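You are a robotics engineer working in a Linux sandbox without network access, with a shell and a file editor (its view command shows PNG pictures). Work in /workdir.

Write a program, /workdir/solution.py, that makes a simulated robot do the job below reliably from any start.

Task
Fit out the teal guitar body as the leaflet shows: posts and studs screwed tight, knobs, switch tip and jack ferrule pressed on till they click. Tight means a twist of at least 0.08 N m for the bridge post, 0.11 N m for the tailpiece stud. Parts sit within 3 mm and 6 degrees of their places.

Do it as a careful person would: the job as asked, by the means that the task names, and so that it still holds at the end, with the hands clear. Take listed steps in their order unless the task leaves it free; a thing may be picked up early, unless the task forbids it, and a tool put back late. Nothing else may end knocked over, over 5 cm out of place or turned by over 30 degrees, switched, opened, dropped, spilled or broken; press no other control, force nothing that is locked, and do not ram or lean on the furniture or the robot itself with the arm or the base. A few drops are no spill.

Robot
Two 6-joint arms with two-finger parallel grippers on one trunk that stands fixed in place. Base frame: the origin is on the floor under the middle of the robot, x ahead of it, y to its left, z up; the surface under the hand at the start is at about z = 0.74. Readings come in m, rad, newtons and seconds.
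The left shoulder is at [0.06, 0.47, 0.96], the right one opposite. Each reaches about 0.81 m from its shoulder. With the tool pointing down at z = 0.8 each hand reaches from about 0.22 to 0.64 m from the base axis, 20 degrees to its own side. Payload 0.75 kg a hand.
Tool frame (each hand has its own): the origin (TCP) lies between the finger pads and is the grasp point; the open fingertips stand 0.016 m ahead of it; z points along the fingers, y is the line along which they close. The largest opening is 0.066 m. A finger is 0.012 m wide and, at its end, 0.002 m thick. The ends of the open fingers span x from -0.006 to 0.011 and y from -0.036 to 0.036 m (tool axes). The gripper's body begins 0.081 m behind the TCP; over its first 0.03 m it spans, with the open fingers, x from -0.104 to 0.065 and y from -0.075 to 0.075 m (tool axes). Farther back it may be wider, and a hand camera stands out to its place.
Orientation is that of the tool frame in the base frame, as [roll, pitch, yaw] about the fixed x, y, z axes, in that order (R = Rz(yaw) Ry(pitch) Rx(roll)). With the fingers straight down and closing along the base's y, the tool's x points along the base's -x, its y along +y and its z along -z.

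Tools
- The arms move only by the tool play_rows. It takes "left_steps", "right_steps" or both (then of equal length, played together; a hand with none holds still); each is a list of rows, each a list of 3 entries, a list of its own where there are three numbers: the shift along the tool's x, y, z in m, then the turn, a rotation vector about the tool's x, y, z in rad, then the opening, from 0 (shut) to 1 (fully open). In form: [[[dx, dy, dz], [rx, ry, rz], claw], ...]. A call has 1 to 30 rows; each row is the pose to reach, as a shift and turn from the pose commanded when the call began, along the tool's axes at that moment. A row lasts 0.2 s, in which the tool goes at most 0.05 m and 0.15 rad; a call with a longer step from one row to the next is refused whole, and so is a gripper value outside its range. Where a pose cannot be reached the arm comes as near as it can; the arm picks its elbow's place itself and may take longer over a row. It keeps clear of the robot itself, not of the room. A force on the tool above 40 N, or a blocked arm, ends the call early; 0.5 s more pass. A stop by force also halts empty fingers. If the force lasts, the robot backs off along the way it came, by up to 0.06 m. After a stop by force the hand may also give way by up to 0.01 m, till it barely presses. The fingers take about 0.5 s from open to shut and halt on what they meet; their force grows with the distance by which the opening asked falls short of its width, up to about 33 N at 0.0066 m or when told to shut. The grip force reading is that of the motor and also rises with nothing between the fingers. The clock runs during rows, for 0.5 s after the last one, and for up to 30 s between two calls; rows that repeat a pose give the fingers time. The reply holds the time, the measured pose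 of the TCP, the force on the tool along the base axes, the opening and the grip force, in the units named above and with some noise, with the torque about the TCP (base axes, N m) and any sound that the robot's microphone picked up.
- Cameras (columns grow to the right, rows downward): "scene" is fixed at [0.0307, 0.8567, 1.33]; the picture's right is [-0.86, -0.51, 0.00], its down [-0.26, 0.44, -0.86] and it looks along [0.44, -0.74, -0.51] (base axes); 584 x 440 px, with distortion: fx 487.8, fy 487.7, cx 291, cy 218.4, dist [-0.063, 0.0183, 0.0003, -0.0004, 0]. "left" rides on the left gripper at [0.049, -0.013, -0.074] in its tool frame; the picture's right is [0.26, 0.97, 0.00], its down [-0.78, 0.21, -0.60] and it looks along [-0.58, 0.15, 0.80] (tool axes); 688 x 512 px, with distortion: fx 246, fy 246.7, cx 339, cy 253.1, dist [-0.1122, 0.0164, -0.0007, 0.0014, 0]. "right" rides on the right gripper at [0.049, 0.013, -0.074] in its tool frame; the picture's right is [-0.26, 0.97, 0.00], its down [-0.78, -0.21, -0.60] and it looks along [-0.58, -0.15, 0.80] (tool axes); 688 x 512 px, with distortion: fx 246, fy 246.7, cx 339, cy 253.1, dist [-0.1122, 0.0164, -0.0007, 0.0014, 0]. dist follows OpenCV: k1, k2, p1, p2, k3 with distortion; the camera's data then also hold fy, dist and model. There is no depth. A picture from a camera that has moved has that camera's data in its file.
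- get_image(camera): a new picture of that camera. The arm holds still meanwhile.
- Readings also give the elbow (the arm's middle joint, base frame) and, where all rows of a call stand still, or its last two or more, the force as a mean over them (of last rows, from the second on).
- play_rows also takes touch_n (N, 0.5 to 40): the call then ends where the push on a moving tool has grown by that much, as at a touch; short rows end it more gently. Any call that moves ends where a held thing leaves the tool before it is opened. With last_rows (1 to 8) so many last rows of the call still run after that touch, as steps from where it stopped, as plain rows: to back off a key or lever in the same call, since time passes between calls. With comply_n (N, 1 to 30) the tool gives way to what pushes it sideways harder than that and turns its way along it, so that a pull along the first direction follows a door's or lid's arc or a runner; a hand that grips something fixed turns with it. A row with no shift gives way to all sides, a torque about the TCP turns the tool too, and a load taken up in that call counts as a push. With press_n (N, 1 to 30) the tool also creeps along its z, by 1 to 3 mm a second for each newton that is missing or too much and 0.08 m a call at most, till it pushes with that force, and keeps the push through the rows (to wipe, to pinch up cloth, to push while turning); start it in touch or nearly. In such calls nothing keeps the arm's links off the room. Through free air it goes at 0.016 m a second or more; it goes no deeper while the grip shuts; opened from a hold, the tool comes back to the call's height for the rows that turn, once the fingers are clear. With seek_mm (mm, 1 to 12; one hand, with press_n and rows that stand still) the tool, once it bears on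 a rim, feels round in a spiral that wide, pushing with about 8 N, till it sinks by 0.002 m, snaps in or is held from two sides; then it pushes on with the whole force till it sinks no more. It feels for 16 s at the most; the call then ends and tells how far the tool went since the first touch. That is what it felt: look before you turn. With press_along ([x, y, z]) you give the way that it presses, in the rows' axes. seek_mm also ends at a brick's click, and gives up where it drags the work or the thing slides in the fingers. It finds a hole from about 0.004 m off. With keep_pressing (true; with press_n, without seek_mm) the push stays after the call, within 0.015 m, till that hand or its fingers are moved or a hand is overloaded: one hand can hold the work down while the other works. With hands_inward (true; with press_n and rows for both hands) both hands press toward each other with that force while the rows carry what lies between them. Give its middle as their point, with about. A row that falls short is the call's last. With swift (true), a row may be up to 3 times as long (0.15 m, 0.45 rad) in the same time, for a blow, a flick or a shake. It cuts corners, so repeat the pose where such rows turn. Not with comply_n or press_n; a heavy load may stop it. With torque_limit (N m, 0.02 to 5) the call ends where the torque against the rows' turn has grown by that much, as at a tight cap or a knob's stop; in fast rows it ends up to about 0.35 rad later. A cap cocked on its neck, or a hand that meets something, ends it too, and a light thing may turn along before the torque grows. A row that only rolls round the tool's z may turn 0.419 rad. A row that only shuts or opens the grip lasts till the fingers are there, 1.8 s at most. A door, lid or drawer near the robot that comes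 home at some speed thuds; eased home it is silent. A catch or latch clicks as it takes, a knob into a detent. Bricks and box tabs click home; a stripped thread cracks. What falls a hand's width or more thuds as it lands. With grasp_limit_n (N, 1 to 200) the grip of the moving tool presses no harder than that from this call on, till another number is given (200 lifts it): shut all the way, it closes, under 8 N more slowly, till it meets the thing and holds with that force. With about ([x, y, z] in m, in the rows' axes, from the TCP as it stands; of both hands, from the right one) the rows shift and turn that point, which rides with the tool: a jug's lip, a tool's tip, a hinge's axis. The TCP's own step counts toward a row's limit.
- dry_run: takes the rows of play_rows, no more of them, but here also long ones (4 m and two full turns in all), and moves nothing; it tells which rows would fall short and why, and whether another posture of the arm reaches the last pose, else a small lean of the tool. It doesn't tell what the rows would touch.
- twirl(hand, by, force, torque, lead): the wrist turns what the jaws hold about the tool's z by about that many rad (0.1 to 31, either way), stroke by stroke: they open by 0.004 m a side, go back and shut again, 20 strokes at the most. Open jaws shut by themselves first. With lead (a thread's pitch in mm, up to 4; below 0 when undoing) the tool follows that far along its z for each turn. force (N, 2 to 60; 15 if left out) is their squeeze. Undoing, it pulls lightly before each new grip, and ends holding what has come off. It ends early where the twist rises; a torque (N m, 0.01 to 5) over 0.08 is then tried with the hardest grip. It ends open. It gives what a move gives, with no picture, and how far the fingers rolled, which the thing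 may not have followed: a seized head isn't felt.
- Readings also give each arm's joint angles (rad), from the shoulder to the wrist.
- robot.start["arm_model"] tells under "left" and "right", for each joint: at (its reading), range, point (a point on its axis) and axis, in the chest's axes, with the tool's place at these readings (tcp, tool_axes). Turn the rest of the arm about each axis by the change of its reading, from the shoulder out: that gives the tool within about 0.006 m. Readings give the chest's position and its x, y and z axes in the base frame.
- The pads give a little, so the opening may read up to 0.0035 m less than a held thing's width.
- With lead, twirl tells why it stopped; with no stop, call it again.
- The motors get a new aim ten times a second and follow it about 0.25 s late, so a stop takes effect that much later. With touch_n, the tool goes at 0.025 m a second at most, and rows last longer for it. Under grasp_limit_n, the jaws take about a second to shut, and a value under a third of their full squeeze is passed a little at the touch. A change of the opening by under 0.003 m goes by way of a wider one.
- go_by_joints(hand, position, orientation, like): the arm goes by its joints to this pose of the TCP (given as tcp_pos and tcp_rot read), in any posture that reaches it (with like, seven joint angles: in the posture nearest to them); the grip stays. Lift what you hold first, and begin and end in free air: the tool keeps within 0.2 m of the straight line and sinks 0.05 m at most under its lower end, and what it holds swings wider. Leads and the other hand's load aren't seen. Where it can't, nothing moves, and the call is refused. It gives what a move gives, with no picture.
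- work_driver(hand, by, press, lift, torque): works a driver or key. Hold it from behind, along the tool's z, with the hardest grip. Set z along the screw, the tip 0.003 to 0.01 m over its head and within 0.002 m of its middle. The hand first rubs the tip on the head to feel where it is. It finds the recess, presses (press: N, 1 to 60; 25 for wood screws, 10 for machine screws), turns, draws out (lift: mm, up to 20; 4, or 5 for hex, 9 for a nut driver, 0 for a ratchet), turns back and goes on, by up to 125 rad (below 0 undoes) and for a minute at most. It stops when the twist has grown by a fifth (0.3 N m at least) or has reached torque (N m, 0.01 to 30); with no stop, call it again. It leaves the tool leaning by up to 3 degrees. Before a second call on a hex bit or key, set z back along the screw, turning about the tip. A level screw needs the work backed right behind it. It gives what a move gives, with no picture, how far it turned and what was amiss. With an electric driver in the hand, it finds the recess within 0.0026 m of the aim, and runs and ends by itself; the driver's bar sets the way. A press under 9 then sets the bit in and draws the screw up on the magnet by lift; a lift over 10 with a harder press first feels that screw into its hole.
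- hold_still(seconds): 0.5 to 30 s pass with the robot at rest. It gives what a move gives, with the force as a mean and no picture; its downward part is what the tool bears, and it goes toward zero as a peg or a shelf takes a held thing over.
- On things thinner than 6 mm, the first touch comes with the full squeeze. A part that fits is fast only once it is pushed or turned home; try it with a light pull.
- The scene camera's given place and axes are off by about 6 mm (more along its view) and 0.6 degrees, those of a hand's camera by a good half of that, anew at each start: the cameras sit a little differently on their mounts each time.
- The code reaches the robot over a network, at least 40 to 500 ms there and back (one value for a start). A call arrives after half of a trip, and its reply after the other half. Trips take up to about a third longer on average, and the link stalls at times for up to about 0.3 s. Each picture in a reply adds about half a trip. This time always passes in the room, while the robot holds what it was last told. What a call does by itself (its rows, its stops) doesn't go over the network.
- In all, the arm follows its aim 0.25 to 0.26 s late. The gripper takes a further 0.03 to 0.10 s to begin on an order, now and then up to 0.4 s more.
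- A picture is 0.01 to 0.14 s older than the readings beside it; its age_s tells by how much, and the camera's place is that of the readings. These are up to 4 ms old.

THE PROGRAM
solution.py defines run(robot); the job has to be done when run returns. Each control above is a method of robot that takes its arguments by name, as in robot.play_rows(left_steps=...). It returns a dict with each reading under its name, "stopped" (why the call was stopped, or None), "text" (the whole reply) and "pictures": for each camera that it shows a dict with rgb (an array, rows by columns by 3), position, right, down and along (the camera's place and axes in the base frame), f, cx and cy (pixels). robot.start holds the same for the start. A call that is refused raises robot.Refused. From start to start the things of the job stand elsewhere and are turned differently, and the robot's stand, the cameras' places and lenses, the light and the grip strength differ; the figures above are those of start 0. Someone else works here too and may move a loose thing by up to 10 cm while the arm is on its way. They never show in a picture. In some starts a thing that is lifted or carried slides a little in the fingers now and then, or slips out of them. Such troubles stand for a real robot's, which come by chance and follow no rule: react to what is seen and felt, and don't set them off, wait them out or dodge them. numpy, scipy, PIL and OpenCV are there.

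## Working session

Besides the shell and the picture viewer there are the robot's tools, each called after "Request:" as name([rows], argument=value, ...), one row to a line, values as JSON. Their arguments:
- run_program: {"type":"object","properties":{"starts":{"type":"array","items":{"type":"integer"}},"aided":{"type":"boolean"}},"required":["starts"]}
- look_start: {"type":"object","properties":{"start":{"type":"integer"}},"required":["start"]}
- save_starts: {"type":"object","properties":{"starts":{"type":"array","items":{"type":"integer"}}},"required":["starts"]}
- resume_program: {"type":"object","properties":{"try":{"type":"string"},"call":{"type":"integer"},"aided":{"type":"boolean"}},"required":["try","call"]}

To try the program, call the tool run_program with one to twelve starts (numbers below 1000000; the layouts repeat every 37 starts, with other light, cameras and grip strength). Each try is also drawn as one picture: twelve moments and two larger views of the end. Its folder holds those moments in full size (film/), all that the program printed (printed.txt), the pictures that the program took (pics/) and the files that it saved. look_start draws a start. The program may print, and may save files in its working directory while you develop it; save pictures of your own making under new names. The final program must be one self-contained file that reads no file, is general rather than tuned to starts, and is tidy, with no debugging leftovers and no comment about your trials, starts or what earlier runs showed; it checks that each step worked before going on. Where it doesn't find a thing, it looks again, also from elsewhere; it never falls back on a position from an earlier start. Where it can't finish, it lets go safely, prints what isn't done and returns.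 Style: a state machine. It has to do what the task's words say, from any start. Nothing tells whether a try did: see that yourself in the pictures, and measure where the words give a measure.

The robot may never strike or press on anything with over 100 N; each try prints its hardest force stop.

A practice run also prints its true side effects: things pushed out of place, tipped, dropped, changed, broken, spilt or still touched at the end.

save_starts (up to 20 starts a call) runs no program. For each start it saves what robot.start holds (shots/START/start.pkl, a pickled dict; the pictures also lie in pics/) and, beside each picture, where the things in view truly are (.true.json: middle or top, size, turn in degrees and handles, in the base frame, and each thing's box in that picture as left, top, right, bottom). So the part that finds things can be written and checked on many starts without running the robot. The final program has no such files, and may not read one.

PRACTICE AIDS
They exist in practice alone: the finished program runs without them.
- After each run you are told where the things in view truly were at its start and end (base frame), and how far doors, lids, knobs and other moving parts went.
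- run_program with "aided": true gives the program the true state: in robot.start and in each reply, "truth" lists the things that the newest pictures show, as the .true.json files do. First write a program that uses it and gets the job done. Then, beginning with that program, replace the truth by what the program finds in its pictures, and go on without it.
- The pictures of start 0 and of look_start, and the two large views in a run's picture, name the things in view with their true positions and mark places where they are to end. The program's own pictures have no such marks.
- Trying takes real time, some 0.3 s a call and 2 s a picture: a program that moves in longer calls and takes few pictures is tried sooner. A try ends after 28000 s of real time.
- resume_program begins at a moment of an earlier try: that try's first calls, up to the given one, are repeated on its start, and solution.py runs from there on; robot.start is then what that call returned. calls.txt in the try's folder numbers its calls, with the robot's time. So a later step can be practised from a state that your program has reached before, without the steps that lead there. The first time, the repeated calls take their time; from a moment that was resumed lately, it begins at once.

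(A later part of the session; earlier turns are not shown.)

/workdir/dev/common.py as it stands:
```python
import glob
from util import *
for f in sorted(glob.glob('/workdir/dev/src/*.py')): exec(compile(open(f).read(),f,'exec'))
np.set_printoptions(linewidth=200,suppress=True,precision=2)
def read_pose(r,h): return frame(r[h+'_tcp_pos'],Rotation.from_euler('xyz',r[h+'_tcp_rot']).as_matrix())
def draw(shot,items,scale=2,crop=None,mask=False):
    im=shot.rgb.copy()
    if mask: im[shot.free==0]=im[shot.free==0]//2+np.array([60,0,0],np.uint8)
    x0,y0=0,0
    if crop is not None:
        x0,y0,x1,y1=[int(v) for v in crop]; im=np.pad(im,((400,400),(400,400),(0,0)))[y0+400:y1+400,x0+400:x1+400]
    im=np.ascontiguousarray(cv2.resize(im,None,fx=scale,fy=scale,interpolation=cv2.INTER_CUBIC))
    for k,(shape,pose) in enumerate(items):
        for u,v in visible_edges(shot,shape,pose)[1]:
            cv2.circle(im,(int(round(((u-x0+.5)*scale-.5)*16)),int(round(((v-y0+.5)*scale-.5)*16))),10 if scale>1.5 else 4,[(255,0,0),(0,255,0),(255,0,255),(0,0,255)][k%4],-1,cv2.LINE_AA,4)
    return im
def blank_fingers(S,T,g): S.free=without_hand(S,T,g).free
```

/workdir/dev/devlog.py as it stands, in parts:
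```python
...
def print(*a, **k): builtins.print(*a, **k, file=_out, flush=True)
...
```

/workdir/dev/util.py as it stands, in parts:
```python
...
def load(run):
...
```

```bash
cd /workdir/dev; cat v.py | head -50; python3 - <<'EOF'
import pickle
L=pickle.load(open('/workdir/runs/034_start142/log.pkl','rb'))
print([(l['n'],l['tag']) for l in L if l['name']=='get_image' and 399<l['n']<590])
EOF
```

```text
# usage: v.py run call[,call..] [scale] [cols] [crop half-size around fit]  -> /tmp/a.png with overlays of notes
import sys
from common import *
KINDS = {k.name: k for gs in Bench.SIDES.values() for ks in gs for k in ks}
def shots_of(run):
    L,P=load(run); G=[l for l in L if l['name']=='get_image']; out={}
    for l,p in zip(G,P):
        cam=[n for n in l['notes'] if 'camera' in n]
        out[l['n']]=(l,p,cam[0] if cam else None)
    return L,out
def shot_at(out,n):
    l,p,c=out[n]; S=Shot(p)
    if c: S.camera=c['camera']; S=without_hand(S,c['T'],c['gap'])
    return S
if __name__=='__main__':
    run=sys.argv[1]; L,out=shots_of(run); sc=float(sys.argv[3]) if len(sys.argv)>3 else 1; cols=int(sys.argv[4]) if len(sys.argv)>4 else 2; half=int(sys.argv[5]) if len(sys.argv)>5 else 0
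    plain=len(sys.argv)>6
    ims=[];lab=[]
    for n in sys.argv[2].split(','):
        n=min(out,key=lambda k:abs(k-int(n))); S=shot_at(out,n); l,p,c=out[n]
        items=[(KINDS[x['kind']].shape,x['pose']) for x in l['notes'] if x.get('kind')]
        crop=None
        if half:
            u,v=S.project(apply(items[-1][1],items[-1][0].corners.mean(0))) if items else S.project(apply(c['T'],PAD_END)); crop=(u-half,v-half,u+half,v+half)
        ims.append(draw(S,[] if plain else items,sc,crop)); lab.append('%d %s'%(n,l['tag']))
    sheet(ims,cols=cols,labels=lab)
[(406, 'SEARCH'), (410, 'SEARCH'), (414, 'SEARCH'), (418, 'SEARCH'), (423, 'SCRUTINISE'), (427, 'SCRUTINISE'), (431, 'SCRUTINISE'), (433, 'APPROACH'), (442, 'CARRY'), (444, 'CARRY'), (454, 'APPROACH'), (459, 'SEARCH'), (463, 'SEARCH'), (467, 'SEARCH'), (471, 'SEARCH'), (476, 'SCRUTINISE'), (480, 'SCRUTINISE'), (484, 'SCRUTINISE'), (486, 'APPROACH'), (497, 'CARRY'), (506, 'VERIFY'), (508, 'REACH_SCREW'), (557, 'VERIFY'), (559, 'REACH_SCREW'), (568, 'VERIFY'), (571, 'REACH_SCREW')]
```

```bash
cd /workdir/dev; wc -l src/*.py; cat build.py; cat cap.py; cat ed.py
```

```text
   161 src/a_kin.py
   301 src/b_vis.py
   187 src/c_body.py
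   341 src/d_parts.py
   254 src/e_arm.py
   210 src/f_bench.py
   205 src/g_plan.py
   673 src/h_job.py
  2332 total
import sys,glob,pickle,base64
# usage: build.py [extra.py ...] [run:call]   |  build.py final
src=''.join(open(f).read() for f in sorted(glob.glob('/workdir/dev/src/*.py')))
if sys.argv[1:]!=['final']:
    src+=open('/workdir/dev/devlog.py').read()
    for a in sys.argv[1:]:
        if ':' in a:
            r,c=a.split(':'); S=pickle.load(open(f'/workdir/runs/{r}/snaps.pkl','rb')); print('resume at',S[int(c)][0])
            src+='RESUME = %r\n'%base64.b64encode(pickle.dumps((int(c),*S[int(c)])))
        else: src+=open(a).read()
open('/workdir/solution.py','w').write(src); compile(src,'solution.py','exec')
_se = Job.search
Job.search = lambda s: State.WITHDRAW if LOG.last['time'] > 2900 else _se(s)
class F:
    def __init__(s,n):
        import glob; s.p=glob.glob('/workdir/dev/src/%s*.py'%n)[0] if len(n)==1 else n; s.s=open(s.p).read()
    def sub(s,a,b):
        assert s.s.count(a)>=1,a
        s.s=s.s.replace(a,b); return s
    def cut(s,a,z,b):
        i=s.s.index(a); j=s.s.index(z,i) if z else len(s.s); s.s=s.s[:i]+b+s.s[j:]; return s
    def __enter__(s): return s
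    def __exit__(s,t,*a):
        if t is None: open(s.p,'w').write(s.s)
```

```bash
cd /workdir/dev; cat src/f_bench.py
```

```text
# ---------------------------------------------------------------- what is known of the bench

@dataclass(eq=False)
class Part:
    kind: Kind
    pose: np.ndarray
    step: Step = None       # set once the part is in its seat
    fast: bool = False      # whether it is home there
    sure: bool = False      # whether its loose pose was made out from several sides

    @property
    def middle(self):
        return apply(self.pose, self.kind.middle)

    @property
    def top(self):
        return np.concatenate(self.solids())[:, 2].max()

    def solids(self):
        return list(self.kind.shape.solids(self.pose))


def tidied(kind, pose):
    """An almost upright pose made level; a lying round part turned so that its y is level."""
    if tilt_of(pose) < 0.1:
        return frame(apply(pose, kind.middle) - kind.middle, rot_z(yaw_of(pose)))
    if kind.period:
        return pose
    return frame(pose[:3, 3], rot_z(np.arctan2(pose[1, 2], pose[0, 2])) @ rot_y(tilt_of(pose)))


class Bench:
    """The body, the parts and the fixtures, as the cameras have found them."""

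    # The kinds that are laid out on each side. Those of a group look alike.
    SIDES = {"left": ([GUARD], [WASHER], [VOLUME_KNOB, TONE_KNOB, FERRULE], [TIP]),
             "right": ([RACK], [RING], [BRIDGE, TAILPIECE], [BLACK_PICKUP, SILVER_PICKUP], [POST, STUD])}
    WRONG_COLOUR = 0.15

    def __init__(self, robot):
        self.readings = dict(robot.start)
        self.calibration = Calibration(frame((0.47, 0.08, FACE), rot_z(-np.pi / 2)))
        self.arms = [Arm(robot, self.readings, self.calibration, name) for name in self.SIDES]
        self.parts, self.decoys = [], []
        self.fixtures = []      # convex clouds of points

    @property
    def body(self):
        return self.calibration.body()

    def missing(self, kind):
        return max(1, sum(step.kind is kind for step in LEAFLET)) - sum(part.kind is kind for part in self.parts)

    def floors(self, points):
        """The height of the table or of the body's face under some points."""
        return np.where(depth_in_body(apply(inverse(self.body), points)) > 0, FACE, TABLE)

    def reach(self, point):
        """The nearer arm, and a pose that points at a point as steeply as that arm can."""
        arm = min(self.arms, key=lambda each: norm(point - each.linkage.shoulder))
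        beyond = norm((point - arm.linkage.shoulder)[:2]) - 0.574
        return arm, arm.over(point, lean=0.85 * max(0, beyond) / (arm.linkage.HAND + FINGERTIP))

    def solids(self, but=None):
        return [solid for part in self.parts if part is not but for solid in part.solids()]

    def relief(self, but=None):
        relief = Relief()
        relief.fill(apply(self.body, BODY.rim * MM), FACE)
        for pocket in POCKETS:
            relief.fill(apply(self.body, np.c_[pocket, np.zeros(4)] * MM), FACE - POCKET_DEPTH * MM)
        for solid in [*BODY.solids(self.body), *self.fixtures, *self.solids(but)]:
            relief.add(solid)
        return relief

    def add_leaflet(self, shots):
        stand = find_leaflet(shots, self.body)
        self.fixtures.append(apply(stand, np.array(list(product((0, 150), (-214, 214), [3]))) * MM))
        for up in range(0, 300, 15):
            strip = [on_leaflet(*corner) - (5 * MM, 0, 0) for corner in product((-217, 217), (up, up + 15))]
            self.fixtures.append(apply(stand, np.array(strip)))

    def learn(self, arm, fit):
        """Improves the calibration by a fit of the body. All that was placed by means of the old one moves along."""
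        old, new = copy(self.calibration), self.calibration
        new.learn(arm, arm.read(), inverse(arm.pose) @ fit.pose, fit.information)

        def drift(point):
            if self.floors(point[None])[0] == FACE:
                return new.body() @ inverse(old.body())
            seer = self.arms[int(point[1] < 0)]
            tool = seer.over(np.array([min(point[0], 0.56), point[1], 0.9]))
            change = new.true_pose(seer, tool) @ inverse(old.true_pose(seer, tool))
            return twisted(np.eye(4), np.r_[(apply(change, point) - point)[:2], 0, 0, 0, yaw_of(change)], point)

        for part in self.parts + self.decoys:
            part.pose = drift(part.middle) @ part.pose
        self.fixtures = [apply(drift(solid.mean(0)), solid) for solid in self.fixtures]

    def find_body(self, arm):
        """Finds the body with an arm whose errors are not known yet."""
        fit = search_body(arm.look(), self.body, arm.pose[:3, 3])
        if fit.support > 0.7:
            self.learn(arm, fit)
        return fit.support > 0.7

    def look(self, arm, reaches=(4, 2.5, 1.5, 1.5)):
        """Takes a shot, and improves the calibration by what it shows of the body, which may have been nudged."""
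        shot, pivot = arm.look(), arm.pose[:3, 3]
        clear = shot.without([solid for solid in self.solids() if solid[:, 2].max() > FACE])
        prior = np.linalg.inv(25 * self.calibration.doubt(arm, arm.read()))
        fit = fit_shape([clear], BODY, self.body, prior, reaches, pivot)
        if fit.support < 0.65 and fit.length > 200:
            moved = search_shape([clear], BODY, self.body, looseness((5, 5, 0.3), (0.1, 0.1, 1.5)), 0.75, 20)
            if moved.support < 0.5:
                moved = search_body(clear, self.body, pivot)
            if moved.support > max(0.7, fit.support + 0.2) and moved.length > 200:
                self.calibration.loosen_body(5 * MM + apart(moved.pose, self.body))
                fit = fit_shape([clear], BODY, moved.pose, prior, reaches, pivot)
        if fit.support > 0.65 and fit.length > 200:
            self.learn(arm, fit)
            shot.camera = arm.pose @ arm.mount
        return shot

    def doubt(self, shots, kind, pose, relief):
        """What speaks against a part at a pose: a wrong colour, and something else in its room."""
        buried, misfit = relief.buries(apply(pose, kind.filling) + 2 * MM * UP), colour_misfit(shots, kind, pose)
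        return 2 * misfit + 50 * max(0, misfit - self.WRONG_COLOUR) + 2 * buried + 8 * buried ** 2

    def unexplained(self, shots, fixtures):
        """The shots without what is known already."""
        known = [*apply(self.body, np.array(BODY.walls)), *BODY.solids(self.body), *self.solids(), *fixtures]
        return [shot.without(known, 1) for shot in shots]

    def gather(self, shots, patch, kinds):
        """Adds the parts of some kinds that clearly stand where such parts are laid out."""
        relief, sightings = self.relief(), []
        rough, fine = looseness((3, 3, 1), (0.3, 0.3, 3)), looseness((1, 1, 0.3), (0.1, 0.1, 0.5))
        for kind in kinds:
            rest = self.unexplained(shots, self.fixtures if kind.shelf == TABLE else [])
            for guess in spot_upright(rest, patch, kind, kind.shelf) + spot_upright(shots, patch, kind, kind.shelf):
                pose = fit_shape(shots, kind.shape, guess, rough, (3, 2, 1.5)).pose
                fits = [fit_shape([shot], kind.shape, pose, fine, (3, 2, 1.5)) for shot in shots]
                support = sum(fit.support * fit.length for fit in fits) / max(80, sum(fit.length for fit in fits))
                merit = support / kind.support - self.doubt(shots, kind, pose, relief)
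                if merit > 0.68:
                    sightings.append((merit, Part(kind, tidied(kind, pose))))
        for _, part in sorted(sightings, key=lambda sighting: -sighting[0]):
            if self.missing(part.kind) and all(apart(part.pose, other.pose) > 15 * MM for other in self.parts):
                self.parts.append(part)

    def ruled_out(self, kind, pose):
        """Whether the fingers have shut on nothing at this very pose, or twice round about."""
        near = [(distance, decoy.pose[:3, 2] @ pose[:3, 2]) for decoy in self.decoys if decoy.kind is kind
                for distance in [norm(decoy.middle - apply(pose, kind.middle))] if distance < kind.radius]
        return len(near) > 1 or any(distance < 4 * MM and alike > 0.9 for distance, alike in near)

    def weigh(self, shots, kind, guesses, evidence):
        """The credible fits of a part that may lie anyhow, best first. None may live on the edges of known things."""
        relief, shape, rest, fits = self.relief(), kind.shape.evened(), self.unexplained(shots, self.fixtures), []
        for guess in guesses:
            fit = fit_shape(shots, shape, guess, looseness((4, 4, 6), 10), (8, 5, 3, 2, 1.5), apply(guess, kind.middle))
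            middle = apply(fit.pose, kind.middle)[None]
            perched = relief.buries(middle + UP * (self.floors(middle) + MM - middle[0, 2]))
            doubt = self.doubt(shots, kind, fit.pose, relief) + 0.2 * tilt_of(fit.pose) + 1.2 * perched
            if fit.support > 0.39 + 0.07 * doubt and fit.evidence > evidence + 2 * doubt:
                own = fit_shape(rest, shape, fit.pose, looseness(0.01, 0.01), (1.5,))
                borrowed = own.length > 0.2 * fit.length and own.support < 0.6 * fit.support
                if not borrowed and not self.ruled_out(kind, fit.pose):
                    fits.append((fit.evidence / (2 + doubt), fit))
        return [fit for _, fit in sorted(fits, key=lambda pair: -pair[0])]

    def suspects(self, shots, spot, kind, evidence):
        """Fits of a part that may lie anywhere round a spot, even on other things."""
        guesses, relief, patch = [], self.relief(), Patch(spot - 0.18, spot + 0.18)
        for some in (self.unexplained(shots, self.fixtures), shots):
            guesses += spot_fallen(some, kind, relief)[:70]
            guesses += [pose for floor in {TABLE, FACE, kind.shelf} for pose in spot_upright(some, patch, kind, floor)]
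        return self.weigh(shots, kind, guesses, evidence)

    def confirm(self, shot, part):
        """Corrects a loose part's pose by a close shot; tells whether it is there. A flat sight can't tell heights."""
        kind, lying, sight = part.kind, tilt_of(part.pose) > 0.1, shot.camera[:3, 3] - part.middle
        prior = looseness((3, 3, 1), 1.5) if lying else looseness((3, 3, (sight[2] / norm(sight)) ** 2), (0.3, 0.3, 2))
        shape = kind.shape.evened() if lying else kind.shape
        fit = search_shape([shot], shape, part.pose, prior, 0.85 * kind.support, 20, part.middle)
        there = (fit.support > 0.5 * kind.support if part.sure else
                 fit.support > 0.75 * kind.support and colour_misfit([shot], kind, fit.pose) < self.WRONG_COLOUR)
        if there:
            part.pose = tidied(kind, fit.pose)
        return there

    def examine(self, shots, part):
        """The fit of a part where it should sit, unless there is a clearly better one round about."""
        kind, others = part.kind, [solid for solid in self.solids(but=part) if solid[:, 2].max() > part.top + 3 * MM]
        shape = kind.shape.above((FACE - part.pose[2, 3]) / MM - 0.5)
        shots = [shot.without(others, 1) for shot in shots]
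        seated = search_shape(shots, shape, part.pose, looseness((0.6, 0.6, 1), 0.7), kind.support, 4, part.middle)
        best = search_shape(shots, shape, part.pose, looseness((2.5, 2.5, 4), 6), kind.support, 25, part.middle)
        return best if best.support > seated.support + 0.1 else seated

    def gauge(self, shots, step):
        """How many mm over its home a screw stands. Its bushing holds it upright, so only the height is left free."""
        kind, seat, fits = step.kind, self.body @ step.seat(), []
        for height in range(-2, 9, 2):
            shape, pose = kind.shape.above(step.entry - step.home - height - 0.5), shifted(seat, height * MM * UP)
            fits.append(fit_shape(shots, shape, pose, looseness((0.02, 0.02, 2), 0.02), (3, 2, 1.5, 1.5)))
        return (max(fits, key=lambda fit: fit.support).pose - seat)[2, 3] / MM
```

```bash
cd /workdir/dev; sed -n 1,345p src/h_job.py
```

```text
# ---------------------------------------------------------------- a part in the hand

class Load:
    """A part and the hand that holds it, or is about to, on the way down to a target.

    The target is a pose of the part in the body's frame, the hold its pose in the tool's frame.
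    Heights are those of the part's base over the target, in mm.
    """

    def __init__(self, bench, arm, part, hold):
        self.bench, self.arm, self.part, self.hold = bench, arm, part, hold
        self.target, self.way = np.eye(4), UP
        self.offset, self.anchor, self.gap = np.zeros(6), np.zeros(3), 0.0

    def lost(self):
        self.part.pose = self.arm.pose @ self.hold
        return self.arm.gap < max(1.5 * MM, min(self.gap - 6 * MM, 0.6 * self.gap))

    def goal(self, height):
        return shifted(self.bench.body @ self.target @ inverse(self.hold), self.way * height * MM)

    def error(self):
        """The twist from the target to the part's base, with the level shift taken from the way down."""
        twist = -self.arm.miss(self.goal(0), self.hold[:3, 3])
        twist[:2] -= self.way[:2] * twist[2]
        return twist

    def height(self):
        return self.error()[2] / MM

    def off_centre(self):
        """How far the part's ends lie beside their places, in mm."""
        error, kind = self.error(), self.part.kind
        return (norm(error[:2]) + abs(error[5]) * kind.radius * 0.8 * bool(kind.period)) / MM

    def overhang(self):
        """How many mm the fingertips reach below the part's base."""
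        return -apply(inverse(self.hold), hand_points(self.arm.gap))[:, 2].min() / MM

    def sway(self, tool):
        """The lean that leaves the wrist over its anchor. The big joints stick, so the wrist does the fine work."""
        shift = self.anchor - self.arm.linkage.wrist(tool)
        return np.cross(UP, shift - self.way * shift[2]) / 0.22

    def head_for(self, target):
        self.target, self.offset = target, np.zeros(6)
        self.anchor = self.arm.linkage.wrist(self.goal(0))

    def hover(self, height, relief, points, margin):
        self.head_for(self.target)
        return self.arm.travel(self.goal(height), relief, points, margin)

    def command(self, height, push=0.0, aside=0.0):
        base = apply(self.goal(height), self.hold[:3, 3])
        twist = self.offset + aside
        twist[3:5] = self.sway(twisted(self.goal(height), twist, base))[:2]
        return self.arm.aim(twisted(self.goal(height), twist, base), push)

    def sink(self, height, push=0.0):
        return self.arm.slide(self.command(height, push), step=4 * MM)

    def line_up(self, *heights):
        for height in heights:
            self.sink(height)
            self.offset -= (self.error() - np.eye(6)[2] * height * MM) * (0.7, 0.7, 0.5, 0, 0, 0.7)
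            self.offset = np.clip(self.offset, -0.008, 0.008)

    def settle(self, height, level, low, high):
        """Comes to rest within so many mm beside, below and above a height, or as near as it can."""
        for slack in np.arange(1, 2, 0.1):
            if self.height() < height - low * slack:
                self.arm.rise(9 * MM, 6 * MM)
            self.line_up(*(height + above for above in (9, 4) if self.height() > height + above + 2))
            self.line_up(height + (high - low) / 2 + 0.3)
            bearing = self.arm.reading("contact_force")[2]
            highest = high * slack + 1.5 * (bearing > 7)
            if self.off_centre() < level * slack and -low * slack < self.height() - height < highest:
                return True
            if bearing > 16:
                self.offset[2] = 0
                self.sink(self.height() + 0.5)
                break
        return False

    def stir(self, top, bottom, radius, push):
        """Bears down while the aim goes round a small circle, beginning on the shoulder's side."""
        x, y, _ = -self.arm.linkage.wrist(self.arm.pose)
        kind, count = self.part.kind, max(6, int(4 * radius))
        circle = np.zeros((count + 1, 6))
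        circle[:-1, :3] = around(radius * MM, count) @ rot_z(np.arctan2(y, x) - 2).T
        circle[:-1, 5] = bool(kind.period) * 0.3 * radius * MM / kind.radius * np.sin(np.arange(count) * np.pi / 2)
        heights = np.maximum(top + (bottom - top) * np.arange(1, count + 2) / 5, bottom)
        self.arm.slide(*(self.command(height, push, aside) for height, aside in zip(heights, circle)))

    def feel_in(self, top, bottom):
        """Feels for the seat in growing circles; tells whether the part has sunk to the bottom height."""
        for n, radius in enumerate((1.1, 1.9, 2.7, 3.5)):
            self.stir(bottom if n else top, bottom - 0.5, radius, min(1 + n, 3))
            if self.height() < bottom:
                return True
            self.offset -= 0.4 * self.error() * (1, 1, 0, 0, 0, 1)
        return False

    def work_down(self, bottom, slack):
        """Lets a part that has found its seat slide down; tells whether it has come near the bottom."""
        stalls = 0
        while not self.arm.clicked and self.height() > bottom + (slack if stalls else 0.5) and stalls < 3:
            before = self.height()
            self.stir(before, max(before - 5, bottom - 0.3), 1.1 + 0.9 * stalls, 2.5 + stalls)
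            stalls += self.height() > before - 0.7
            self.offset -= 0.4 * self.error() * (1, 1, 0, 0, 0, 1)
        return self.arm.clicked or self.height() < bottom + slack and self.off_centre() < 3

    def inspect(self):
        """Looks how the part lies in the fingers; tells whether it was seen there."""
        arm, kind = self.arm, self.part.kind
        self.part.pose = arm.pose @ self.hold
        shot = self.bench.look(arm)
        tool, pinch = arm.pose, apply(arm.pose, PAD_END)
        firm = looseness((1.5, 0.3, 0.15), (0.2, 0.2, 1.5), tool[:3, :3])
        fit = fit_shape([shot], kind.shape, tool @ self.hold, firm, pivot=pinch)
        slipped = search_shape([shot], kind.shape, fit.pose, looseness((2.5, 0.5, 2.5), (0.7, 7, 2), tool[:3, :3]),
                               0.85 * kind.support, 40, pinch)
        change = twist_between(fit.pose, slipped.pose)
        if slipped.support > fit.support + 0.05 and (norm(change[:3]) > 3 * MM or norm(change[3:]) > 0.04):
            fit = slipped
        if fit.support > 0.55 * kind.support:
            self.hold, self.part.pose = inverse(tool) @ fit.pose, fit.pose
        return fit.support > 0.55 * kind.support

    def let_go(self, bearing=0.0):
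        arm, kind = self.arm, self.part.kind
        self.part.pose = tidied(kind, arm.pose @ self.hold)
        arm.slide(arm.aim(arm.pose, sinking=bearing))
        arm.grip(max(arm.gap, 0 if kind.period else 2 * kind.radius - MM) + SPARE)
        arm.rise(30 * MM, 8 * MM, way_out(arm.pose))


class Screw(Load):
    """A screw that stands in its bushing, and the hand that turns it by rolling its wrist."""

    BRISK, STEADY, SLOW = 0.41, 0.1, 0.025      # rad in a row

    def __init__(self, bench, part):
        self.thread, self.home, seat = part.step.thread, part.step.home, bench.body @ part.step.seat()
        self.level, self.opening = (part.pose - bench.body)[2, 3] / MM, self.thread.grip.width * MM + 8 * MM
        self.angle_left = 2 * np.pi * (self.level - self.home) / self.thread.pitch
        self.stalls = self.balks = 0    # how often in a row it has stopped a hard stroke, and a light one at once
        pinch = apply(seat, np.array(self.thread.grip.point) * MM)
        arm, tool = bench.reach(pinch)
        tool = tool @ frame(-FINGERTIP * UP)
        rolls = np.arange(-2.7, 2.71, 0.05)
        tools = np.array([tool @ spun(roll) for roll in rolls - arm.joints(tool)[5]])
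        points, relief = hand_points(self.opening), bench.relief(but=part)
        dips = pinch[2] - (tools[:, 2, :3] @ points.T + tools[:, 2, 3:]).min(1)
        fine = (abs(tools[:, 2, 1]) < 0.125) & (relief.cost(points, tools) < Route.HOPELESS)
        runs = np.flatnonzero(np.diff(np.r_[0, fine, 0])).reshape(-1, 2)
        first, last = max(runs, key=np.ptp, default=(40, 68))
        super().__init__(bench, arm, part, inverse(tools[first]) @ seat)
        self.target, self.on_axis = part.step.seat(0), self.hold
        self.span, self.dip = rolls[last - 1] - rolls[first], dips[first:last].max() / MM

    def centre(self):
        """Puts the open fingers round the screw, with the arm's weight off them."""
        room = min(self.level - self.home, 4) / 2
        height = self.level - room
        for slack in (1, 1.3, 1.6, 2):
            if self.off_centre() < 1.5 * slack and -slack - room < self.height() - height < 1.6 * slack + room:
                return
            self.settle(height, 1.0, 0.6 + room, 1.4 + room)
            self.sink(height, -3)

    def stroke(self, angle, pace, squeeze, torque):
        """Turns the screw by an angle, or till it resists with the torque; tells whether it did.

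        Only a plain roll can be brisk, but its axis runs near the edge of the pads, which would walk off
        a tight screw. A slow stroke therefore turns about the line from the wrist to the middle of the pads.
        """
        arm, brisk = self.arm, pace == self.BRISK
        slant = 0 if brisk else FINGER_OFFSET / (arm.linkage.HAND + FINGERTIP)
        self.hold, axis = twisted(self.on_axis, np.eye(6)[4] * slant, -arm.linkage.HAND * UP), rot_y(slant) @ UP
        self.centre()
        start = arm.joints()[5]
        stop = arm.roll(min(angle, self.span), axis, 0, pace, grasp_limit_n=squeeze, torque_limit=torque)
        resisted, turned, self.gap = "torque" in stop, arm.joints()[5] - start, arm.gap
        if not self.gripped():
            return False
        self.angle_left -= turned
        self.level = self.home + max(0, self.angle_left) / (2 * np.pi) * self.thread.pitch
        self.part.pose = self.bench.body @ self.part.step.seat(self.level)
        if self.height() - self.dip < self.home - 1.5:
            arm.grip(self.opening, grasp_limit_n=200)
            arm.rise(6 * MM, 6 * MM)
        arm.roll(-turned, axis, self.opening, max(pace, 0.145), grasp_limit_n=200)
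        if pace == self.SLOW:
            self.stalls += resisted
        elif resisted and turned < 0.55 and self.angle_left < 1.5 or self.overdue():
            self.balks += 1
        else:
            self.stalls = self.balks = 0
        return resisted

    def gripped(self):
        return abs(self.gap / MM - self.thread.grip.width) < 5

    def near_home(self):
        return self.angle_left < 4.5

    def overdue(self):
        """Whether the fingers have turned so far beyond the thread's end that they can only be slipping."""
        return self.angle_left < -9

    def tight(self):
        """A hard stroke between two that balk has slipped, and a hard grip slips only at more than the due twist."""
        return 3 * self.stalls + 2 * self.balks > 5


# ---------------------------------------------------------------- the job

class State(Enum):
    SURVEY = auto()
    NEXT_STEP = auto()
    SEARCH = auto()
    RECHECK = auto()
    SCRUTINISE = auto()
    PLAN = auto()
    NUDGE = auto()
    APPROACH = auto()
    TAKE = auto()
    CARRY = auto()
    SET_DOWN = auto()
    INSERT = auto()
    PRESS = auto()
    PUSH_HOME = auto()
    REACH_SCREW = auto()
    RUN_DOWN = auto()
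    TIGHTEN = auto()
    VERIFY = auto()
    WITHDRAW = auto()
    END = auto()


class Job:
    """The state machine. Each state is the method of its name, which returns the next state."""

    MOST_GRASPS, MOST_INSERTIONS, MOST_FASTENINGS = 16, 4, 9
    AREAS = np.array(list(product((0.32, 0.46, 0.6), (-0.47, -0.24, 0, 0.26, 0.52))))
    HINT, PROOF = 2.8, 3.6      # the evidence that makes a sighting worth a close look, and that makes it certain

    def __init__(self, robot):
        self.robot, self.bench = robot, Bench(robot)
        self.arm = self.bench.arms[1]
        self.step = self.part = self.route = self.grasp = self.load = None
        self.last_seen, self.areas, self.lookalikes, self.suspects, self.fumbles = None, [], [], [], []
        self.grasps, self.insertions, self.fastenings, self.rigour = Counter(), 0, 0, 1

    def run(self, state=State.SURVEY):
        while state is not State.END:
            try:
                state = getattr(self, state.name.lower())()
            except self.robot.Refused as refusal:
                print(f"The robot refused a move: {refusal}")
                state = State.END if state is State.WITHDRAW else State.WITHDRAW
        for step in self.steps_left():
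            print(f"Not done: the {step.kind.name}.")

    def steps_left(self):
        return [step for step in LEAFLET if not any(part.step is step and part.fast for part in self.bench.parts)]

    def park(self, arm):
        if arm.pose[2, 3] < FACE + 70 * MM:
            arm.rise(FACE + 90 * MM - arm.pose[2, 3], 40 * MM)
        arm.swing(arm.over((0.32, 0.38 * arm.side, 0.94)))

    def use(self, arm):
        if self.arm is not arm:
            self.park(self.arm)
        self.arm = arm

    def view(self, point, yaw=None, lean=0.0, **options):
        self.arm.swing(self.arm.over(point, yaw, lean))
        self.arm.call("hold_still", seconds=0.5)
        return self.bench.look(self.arm, **options)

    def view_of(self, spot, height, yaw=None):
        """A shot from over a spot and clear of everything, with the hand leaning as far as the reach demands."""
        arm, point = self.arm, spot + height * UP
        lean = np.clip((norm((point - arm.linkage.shoulder)[:2]) - 0.56) / arm.linkage.HAND, 0, 0.7)
        overlap = self.bench.relief().overlap(hand_points(arm.opening), arm.over(point, yaw, lean)[None])[0]
        point = point + UP * max(0, overlap + 15 * MM)
        arm.rise(max(0, min(point[2], FACE + 90 * MM) - arm.pose[2, 3]), 30 * MM)
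        return self.view(point, yaw, lean)

    def calibrate(self, arm):
        """Finds the hand's camera and the arm's errors; returns the shots of the body."""
        side = arm.side
        for x, y in ((0.5, 0.4), (0.42, 0.25), (0.56, 0.5)):
            arm.swing(arm.over((x, y * side, 0.92)))
            if arm.find_mount():
                break
        for x, y in ((0.36, 0.11), (0.4, 0.06), (0.36, 0.2)):
            arm.swing(arm.over((x, 0.03 + y * side, 0.98)))
            if self.bench.find_body(arm):
                y = np.clip((self.bench.body[1, 3] - 0.05) * side + 0.08, 0.05, 0.3) * side
                return [self.view(point, yaw * side, reaches=(9, 6, 4, 3, 2, 1.5))
                        for point, yaw in (((0.44, y, 0.93), -1.5), ((0.42, y, 0.9), 0.6))]
        return []

    def survey(self):
        """Each arm in turn finds the body, and then the parts on its side."""
        bench, overview = self.bench, []
        for arm in bench.arms:
            self.use(arm)
            body_shots = self.calibrate(arm)
            if not body_shots:
                print("The guitar body was not found.")
                return State.WITHDRAW
            shots = [self.view((x, 0.36 * arm.side, 0.94), lean=lean)
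                     for x, lean in ((0.32, 0), (0.44, 0), (0.56, 0), (0.65, 0.35))]
            overview += body_shots + shots[2:]
            shots = [shot.without([apply(bench.body, BODY.rim * MM)], 1) for shot in shots + body_shots]
            patch = Patch((0.22, min(0, 0.66 * arm.side)), (0.82, max(0.05, 0.72 * arm.side)))
            for kinds in bench.SIDES[arm.name]:
                bench.gather(shots, patch, kinds)
                if GUARD in kinds and not bench.missing(GUARD):
                    bench.fixtures += TRAY.solids(bench.parts[-1].pose)
        bench.add_leaflet(overview)
        return State.NEXT_STEP

    def next_step(self):
        """Takes the steps in their order. Both screws of a pair are put in before either is turned."""
        steps = self.steps_left()
        if not steps:
            return State.WITHDRAW
        seated = {part.step: part for part in self.bench.parts}
        self.step = min((step for step in steps if step.kind is steps[0].kind), key=lambda step: step in seated)
        self.part, self.fastenings, self.rigour = seated.get(self.step), 0, 1
        if not self.part:
            return State.PLAN
        return State.REACH_SCREW if self.step.thread else self.miss_part()

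    def search_from(self, spot):
        """Lines up where to look, nearest first: the areas of the table, and other loose parts of a like size."""
        kind, parts = self.step.kind, sorted(self.bench.parts, key=lambda part: norm(part.middle[:2] - spot))
        self.last_seen, self.areas = spot, [spot, *sorted(self.AREAS, key=lambda area: norm(area - spot))]
```

```bash
cd /workdir/dev; sed -n 345,680p src/h_job.py
```

```text
        self.last_seen, self.areas = spot, [spot, *sorted(self.AREAS, key=lambda area: norm(area - spot))]
        self.lookalikes = [part for part in parts if not part.step and part.kind is not kind and part.kind.grips
                           and 0.4 < part.kind.radius / kind.radius < 2.5]
        return State.SEARCH

    def miss_part(self, doubted=False):
        """Forgets a part that may not be as it was. One that is doubted in spite of a close look is ruled out."""
        self.bench.parts.remove(self.part)
        if doubted and self.part.sure:
            self.bench.decoys.append(self.part)
        return self.search_from(self.part.middle[:2])

    def note_mishap(self):
        """The tailpiece lies loose till its studs are in, so it has to be checked again after a mishap with one."""
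        for part in self.bench.parts:
            if part.kind is TAILPIECE and self.step.kind is STUD:
                part.fast = False

    def get_over(self, spot):
        """Opens and lifts the hand, and changes to the other one if the spot is on its side."""
        self.arm.opening = FULL_GAP
        self.arm.rise(max(0, FACE + 90 * MM - self.arm.pose[2, 3]), 30 * MM)
        if spot[1] * self.arm.side < -0.03:
            self.use(self.bench.arms[int(spot[1] < 0)])
            self.arm.grip(FULL_GAP)

    def close_shots(self, part):
        self.get_over(part.middle)
        return [self.view_of(part.middle, height, yaw) for height, yaw in ((0.11, None), (0.06, -1.3), (0.06, 1.3))]

    def search(self):
        """Looks for the step's part in the next area. After the last one it begins anew, and is easier to satisfy."""
        if self.lookalikes and len(self.areas) < 0.6 * len(self.AREAS):
            return State.RECHECK
        if not self.areas and (self.bench.decoys or self.rigour == 1):
            self.bench.decoys, self.rigour = [], 0.7
            return self.search_from(self.last_seen)
        if not self.areas:
            print(f"No {self.step.kind.name} was found.")
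            return State.WITHDRAW
        spot = self.areas.pop(0)
        self.get_over(spot)
        shots = [self.view_of((np.clip(spot[0], 0.3, 0.6) + dx, spot[1] + dy, TABLE), 0.18)
                 for dx, dy in ((-0.01, -0.05), (-0.02, 0.05), (0.07, 0.05), (0.08, -0.05))]
        self.suspects = self.bench.suspects(shots, spot, self.step.kind, self.HINT * self.rigour)
        return State.SCRUTINISE if self.suspects else State.SEARCH

    def recheck(self):
        """Looks closely whether what was taken for another part is in truth the one that is sought."""
        bench, kind, other = self.bench, self.step.kind, self.lookalikes.pop(0)
        shots = self.close_shots(other)
        bench.parts.remove(other)
        bar = max([self.PROOF, *(fit.evidence for fit in bench.weigh(shots, other.kind, [other.pose], 0))])
        self.suspects = [fit for fit in bench.suspects(shots, other.middle[:2], kind, self.PROOF)
                         if fit.evidence > bar and norm(apply(fit.pose, kind.middle) - other.middle) < kind.radius]
        if self.suspects:
            return State.SCRUTINISE
        bench.parts.append(other)
        return State.SEARCH

    def scrutinise(self):
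        """Looks at the likeliest suspect from close by and from three sides, to tell which way up it lies."""
        bench, kind = self.bench, self.step.kind
        part = Part(kind, tidied(kind, self.suspects[0].pose), sure=True)
        near = [norm(apply(fit.pose, kind.middle) - part.middle) < kind.radius + 10 * MM for fit in self.suspects]
        guesses = [fit.pose for fit, close in zip(self.suspects, near) if close][:25]
        guesses += [part.pose @ twisted(np.eye(4), np.eye(6)[4] * turn, kind.middle) for turn in HEADINGS[::2]]
        self.suspects = [fit for fit, close in zip(self.suspects, near) if not close][:10]
        bench.parts.append(part)
        shots = self.close_shots(part)
        bench.parts.remove(part)
        fits = bench.weigh(shots, kind, guesses, self.PROOF * self.rigour)
        if not fits:
            return State.SCRUTINISE if self.suspects else State.SEARCH
        bench.parts.append(replace(part, pose=tidied(kind, fits[0].pose)))
        return State.PLAN

    def plan(self):
        """Chooses a part for the step, the arm and the grasp."""
        if self.steps_left()[0].kind is not self.step.kind:
            return State.NEXT_STEP
        loose = [part for part in self.bench.parts if part.kind is self.step.kind and not part.step]
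        if not loose:
            left = any(self.step.kind in kinds for kinds in Bench.SIDES["left"])
            return self.search_from(np.array([0.46, 0.4 if left else -0.35]))
        self.part = min(loose, key=lambda part: apart(part.pose, self.bench.body @ self.step.seat()))
        if self.part.sure and self.step.standing(inverse(self.bench.body) @ self.part.pose) < self.step.leeway:
            self.part.sure = False
            return State.VERIFY
        self.route = Route(self.bench, self.part, self.step)
        arm, self.grasp, cost = self.route.first_grasp(self.fumbles)
        self.grasps[self.step] += 1 if cost < np.inf else 4
        if self.grasps[self.step] > self.MOST_GRASPS:
            print(f"The {self.step.kind.name} could not be brought to its place.")
            return State.WITHDRAW
        if cost > Route.HOPELESS and self.route.nudge():
            return State.NUDGE
        if cost == np.inf:
            return self.miss_part(doubted=tilt_of(self.part.pose) > 0.1)
        self.load = Load(self.bench, arm, self.part, inverse(self.grasp.tool))
        self.use(arm)
        return State.APPROACH

    def nudge(self):
        """Pushes the far end of a bar away with the shut fingertips, so that a leaning hand can take it."""
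        arm, start, end = self.route.nudge()
        self.use(arm)
        arm.grip(0)
        if arm.travel(start, self.bench.relief(), hand_points(0), 15 * MM):
            arm.slide(arm.aim(end), step=4 * MM)
        arm.rise(30 * MM, way=-start[:3, 2])
        return self.miss_part()

    def approach(self):
        """Brings the open hand over the part and looks whether it is still there."""
        self.arm.opening = min(FULL_GAP, self.grasp.opening + 13 * MM)
        self.hover_over_part()
        return State.TAKE if self.bench.confirm(self.bench.look(self.arm), self.part) else self.miss_part()

    def hover_over_part(self):
        load, part = self.load, self.part
        load.target = inverse(self.bench.body) @ part.pose
        load.way = way_out(load.goal(0))
        clearance = part.top - apply(load.goal(0), hand_points(self.arm.opening))[:, 2].min()
        load.hover(clearance / MM + 16, self.bench.relief(), hand_points(self.arm.opening), 22 * MM)

    def take(self):
        arm, load, part, grasp = self.arm, self.load, self.part, self.grasp
        arm.opening = grasp.opening
        load.target = inverse(self.bench.body) @ part.pose
        if norm(load.sway(load.goal(0))) > 0.012:
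            self.hover_over_part()
        settled = load.settle(0, 1.0, 1.3, 1.1)
        planned, load.hold = load.hold, inverse(arm.pose) @ part.pose
        leeway = (3 if grasp.seats else 8) * MM
        for squeeze in (GENTLE, part.kind.squeeze):     # what is barely caught would shoot out of a hard grip
            if arm.gap + MM > grasp.width - leeway:
                arm.grip(0, grasp_limit_n=squeeze)
        load.gap, self.insertions = arm.gap, 0
        if abs(arm.gap + MM - grasp.width) > leeway or arm.gap < 3 * MM:
            self.fumbles.append(part.pose @ inverse(planned))
            arm.grip(grasp.opening)
            arm.rise(40 * MM, way=load.way)
            return self.miss_part(doubted=load.gap < 3 * MM and self.grasps[self.step] > (3 if settled else 4))
        load.way, part.sure = UP, False
        load.hold[1, 3] -= apply(load.hold @ inverse(planned), PAD_END)[1]
        load.hold = grasp.give @ load.hold
        if part.kind is TAILPIECE and any(other.kind is STUD and other.step for other in self.bench.parts):
            load.head_for(min(self.step.seat(0) @ part.kind.turns, key=lambda seat: norm(seat - load.target)))
            return State.INSERT     # it hangs on one stud, and is slid back rather than lifted
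        return State.CARRY

    def carry(self):
        """Brings the part over its seat or a place to set it down, and looks at it there."""
        arm, load, route, step = self.arm, self.load, self.route, self.step
        for _ in range(3):
            start = arm.pose
            place, pose = route.destination(arm, load.hold, self.grasp.seats and self.insertions < self.MOST_INSERTIONS)
            seating = place is route.seat
            load.target = (step.seat(0) if seating else inverse(self.bench.body) @ place.pose) @ pose
            points = apply(load.hold, step.kind.cloud)
            clear = route.relief.depths(points, load.goal(0)[None])[0, 0] / MM + 7
            points, margin = np.r_[points, hand_points(arm.gap)], 14 * MM + 0.3 * step.kind.radius
            arrived = load.hover(max(clear, 9 + seating * step.entry), route.relief, points, margin)
            back = (start - arm.pose)[:3, 3]
            if load.lost():
                self.note_mishap()
                self.part.pose = shifted(self.part.pose, back * min(1, 0.08 / (norm(back) + MM)))
                return self.miss_part()
            if not arrived and norm(back[:2]) < 30 * MM:    # it is caught where it was taken
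                arm.slide(arm.aim(shifted(arm.pose, back * UP)), step=5 * MM)
                load.let_go()
                return self.miss_part()
            load.inspect()
            if norm(load.sway(load.goal(0))) < 0.015 and load.off_centre() < 6:
                break
        return State.INSERT if seating else State.SET_DOWN

    def set_down(self):
        """Sets the part down for a new grip. One that can't be held upright is left to topple."""
        load, part = self.load, self.part
        load.line_up(5, 2)
        for height in (-0.7, -1.7, -3):
            load.sink(height)
            if load.height() < 0.7:
                break
        height = load.height()
        load.let_go()
        part.pose = shifted(part.pose, -UP * height * MM)
        return State.PLAN if tilt_of(part.pose) < 0.1 else self.miss_part()

    def insert(self):
        load, step = self.load, self.step
        self.insertions, self.arm.clicked = self.insertions + 1, False
        load.line_up(step.entry + 5, step.entry + 2)
        if step.fixing is Fixing.LAID:
            for _ in range(8):
                load.sink(-0.5, 0.5)
                entered = load.off_centre() < 0.5 + 0.1 * self.insertions
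                if entered:
                    break
                load.offset -= 0.6 * load.error() * (1, 1, 0, 0, 0, 1)
        else:
            bottom = max(step.thread.start if step.thread else step.home, load.overhang())
            slack = {Fixing.SCREWED: -0.28 * bottom, Fixing.GUIDED: 2.5, Fixing.PRESSED: 4.5}[step.fixing]
            patience = 0.7 + 0.3 * self.insertions
            entered = (load.feel_in(step.entry, max(step.entry - 2.2 / patience ** 2, bottom + 0.7))
                       and load.work_down(bottom, slack * patience))
        if not entered:
            self.note_mishap()
        if not entered and not load.lost():
            self.arm.rise((step.entry + 12 - load.height()) * MM, 6 * MM)
            return State.CARRY
        return State.PRESS if step.fixing is Fixing.PRESSED and not load.lost() else self.leave_in_seat()

    def leave_in_seat(self):
        step = self.step
        self.load.let_go(bearing=0.5 * (step.fixing is Fixing.PRESSED))
        self.part.pose = self.bench.body @ step.seat(step.thread and step.thread.start)
        self.part.fast = step.fixing is Fixing.PRESSED and self.arm.clicked
        return State.VERIFY

    def press(self):
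        """Presses the part on as it is held, no harder than the fingers can bear. It may click before it is home."""
        for push in (6, 9, 12):
            if not self.arm.clicked or self.load.height() > self.step.home + push / 12:
                self.load.sink(self.load.height() - 0.5, push)
        return self.leave_in_seat()

    def push_home(self):
        """Presses on the part's top with the shut fingertips till it clicks."""
        step, seat = self.step, self.bench.body @ self.step.seat()
        arm, tool = self.bench.reach(apply(seat, step.kind.height * UP))
        self.use(arm)
        self.load = load = Load(self.bench, arm, self.part, frame(PAD_END) @ inverse(tool) @ seat)
        load.target, arm.clicked = step.seat(0), self.part.fast
        arm.grip(0)
        load.hover(step.home + 14, self.bench.relief(), hand_points(0), 10 * MM)
        load.line_up(step.home + 8, step.home + 5)
        for push in (2, 7, 12, 18, 24):
            if not arm.clicked or push < 15:
                load.sink(min(load.height(), step.home) - 0.5, push)
        arm.rise(30 * MM)
        self.part.fast = arm.clicked
        return State.VERIFY

    def reach_screw(self):
        self.load = screw = Screw(self.bench, self.part)
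        self.use(screw.arm)
        screw.arm.opening = screw.opening + 8 * MM      # a loose screw may lean in its bushing
        screw.hover(screw.level + 24, self.bench.relief(), hand_points(screw.arm.opening), 16 * MM)
        self.bench.look(screw.arm)
        return State.RUN_DOWN

    def run_down(self):
        """One stroke with a light grip: long and brisk while the screw is surely far from home."""
        screw = self.load
        if screw.near_home() or self.fastenings > 1:
            resisted = screw.stroke(1.7, Screw.STEADY, 21, 0.07)
        else:
            resisted = screw.stroke(screw.angle_left - 3.2, Screw.BRISK, 13, 0.07)
        if not screw.gripped():
            return self.leave_screw()
        return State.TIGHTEN if resisted or screw.overdue() else State.RUN_DOWN

    def tighten(self):
        """One slow stroke with a hard grip, which stalls where the screw resists with more than its due twist."""
        screw, due = self.load, self.step.thread.torque
        stalled = screw.stroke(0.6, Screw.SLOW, 300 * due, due + 0.045 - 0.008 * screw.balks)
        self.part.fast = screw.gripped() and screw.tight()
        if self.part.fast or not screw.gripped():
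            return self.leave_screw()
        return State.TIGHTEN if stalled else State.RUN_DOWN

    def leave_screw(self):
        self.arm.grip(self.arm.gap + 4 * MM, grasp_limit_n=200)
        self.arm.rise(30 * MM)
        if self.part.fast:
            self.part.pose = self.bench.body @ self.step.seat()
        return State.VERIFY

    def verify(self):
        """Looks whether the part sits in its place, if need be from three sides."""
        arm, bench, part, step, kind = self.arm, self.bench, self.part, self.step, self.step.kind
        arm.grip(kind.grips[0].width * MM + 26 * MM)
        bench.calibration.loosen_body(1 * MM)
        shots = [bench.look(arm)]
        for turn in (-1.2, 1.2, None):
            fit = bench.examine(shots, part)
            standing = step.standing(inverse(bench.body) @ fit.pose)
            if fit.support > (0.72 if turn else 0.55) * kind.support and standing < step.leeway:
                return self.fasten(bench.gauge(shots, step) if step.thread else standing)
            if turn:
                shots.append(self.view_of(part.middle, 0.06, turn))
        part.step, part.fast = None, False
        self.note_mishap()
        if fit.support < 0.95 * kind.support:
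            return self.miss_part()
        part.pose = tidied(kind, fit.pose)
        return State.PLAN

    def fasten(self, standing):
        """Goes on from a part that sits in its seat, so many mm over its home."""
        part, step = self.part, self.step
        newly, part.step, self.fastenings = part.step is None, step, self.fastenings + 1
        part.fast = part.fast or step.fixing in (Fixing.LAID, Fixing.GUIDED)
        seen = self.bench.body @ step.seat(step.home + standing)
        if step.thread and (seen - part.pose)[2, 3] > 2 * MM:
            part.pose, part.fast = seen, False
        proud = newly and step.fixing is Fixing.PRESSED and standing > 3
        if part.fast and not proud or newly and step.thread:
            return State.NEXT_STEP
        if self.fastenings > self.MOST_FASTENINGS:
            print(f"The {step.kind.name} is in its place but could not be made fast.")
            return State.WITHDRAW
        return State.REACH_SCREW if step.thread else State.PUSH_HOME

    def withdraw(self):
        """Lowers what the hand may still hold till it rests, lets go and gets clear."""
        arm = self.arm
        if arm.opening < MM and arm.gap > 3 * MM:
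            arm.slide(shifted(arm.command, UP * (TABLE - arm.pose[2, 3])), step=5 * MM, touch_n=5)
            arm.grip(arm.gap + SPARE)
        self.park(arm)
        return State.END


def run(robot):
    Job(robot).run()
```

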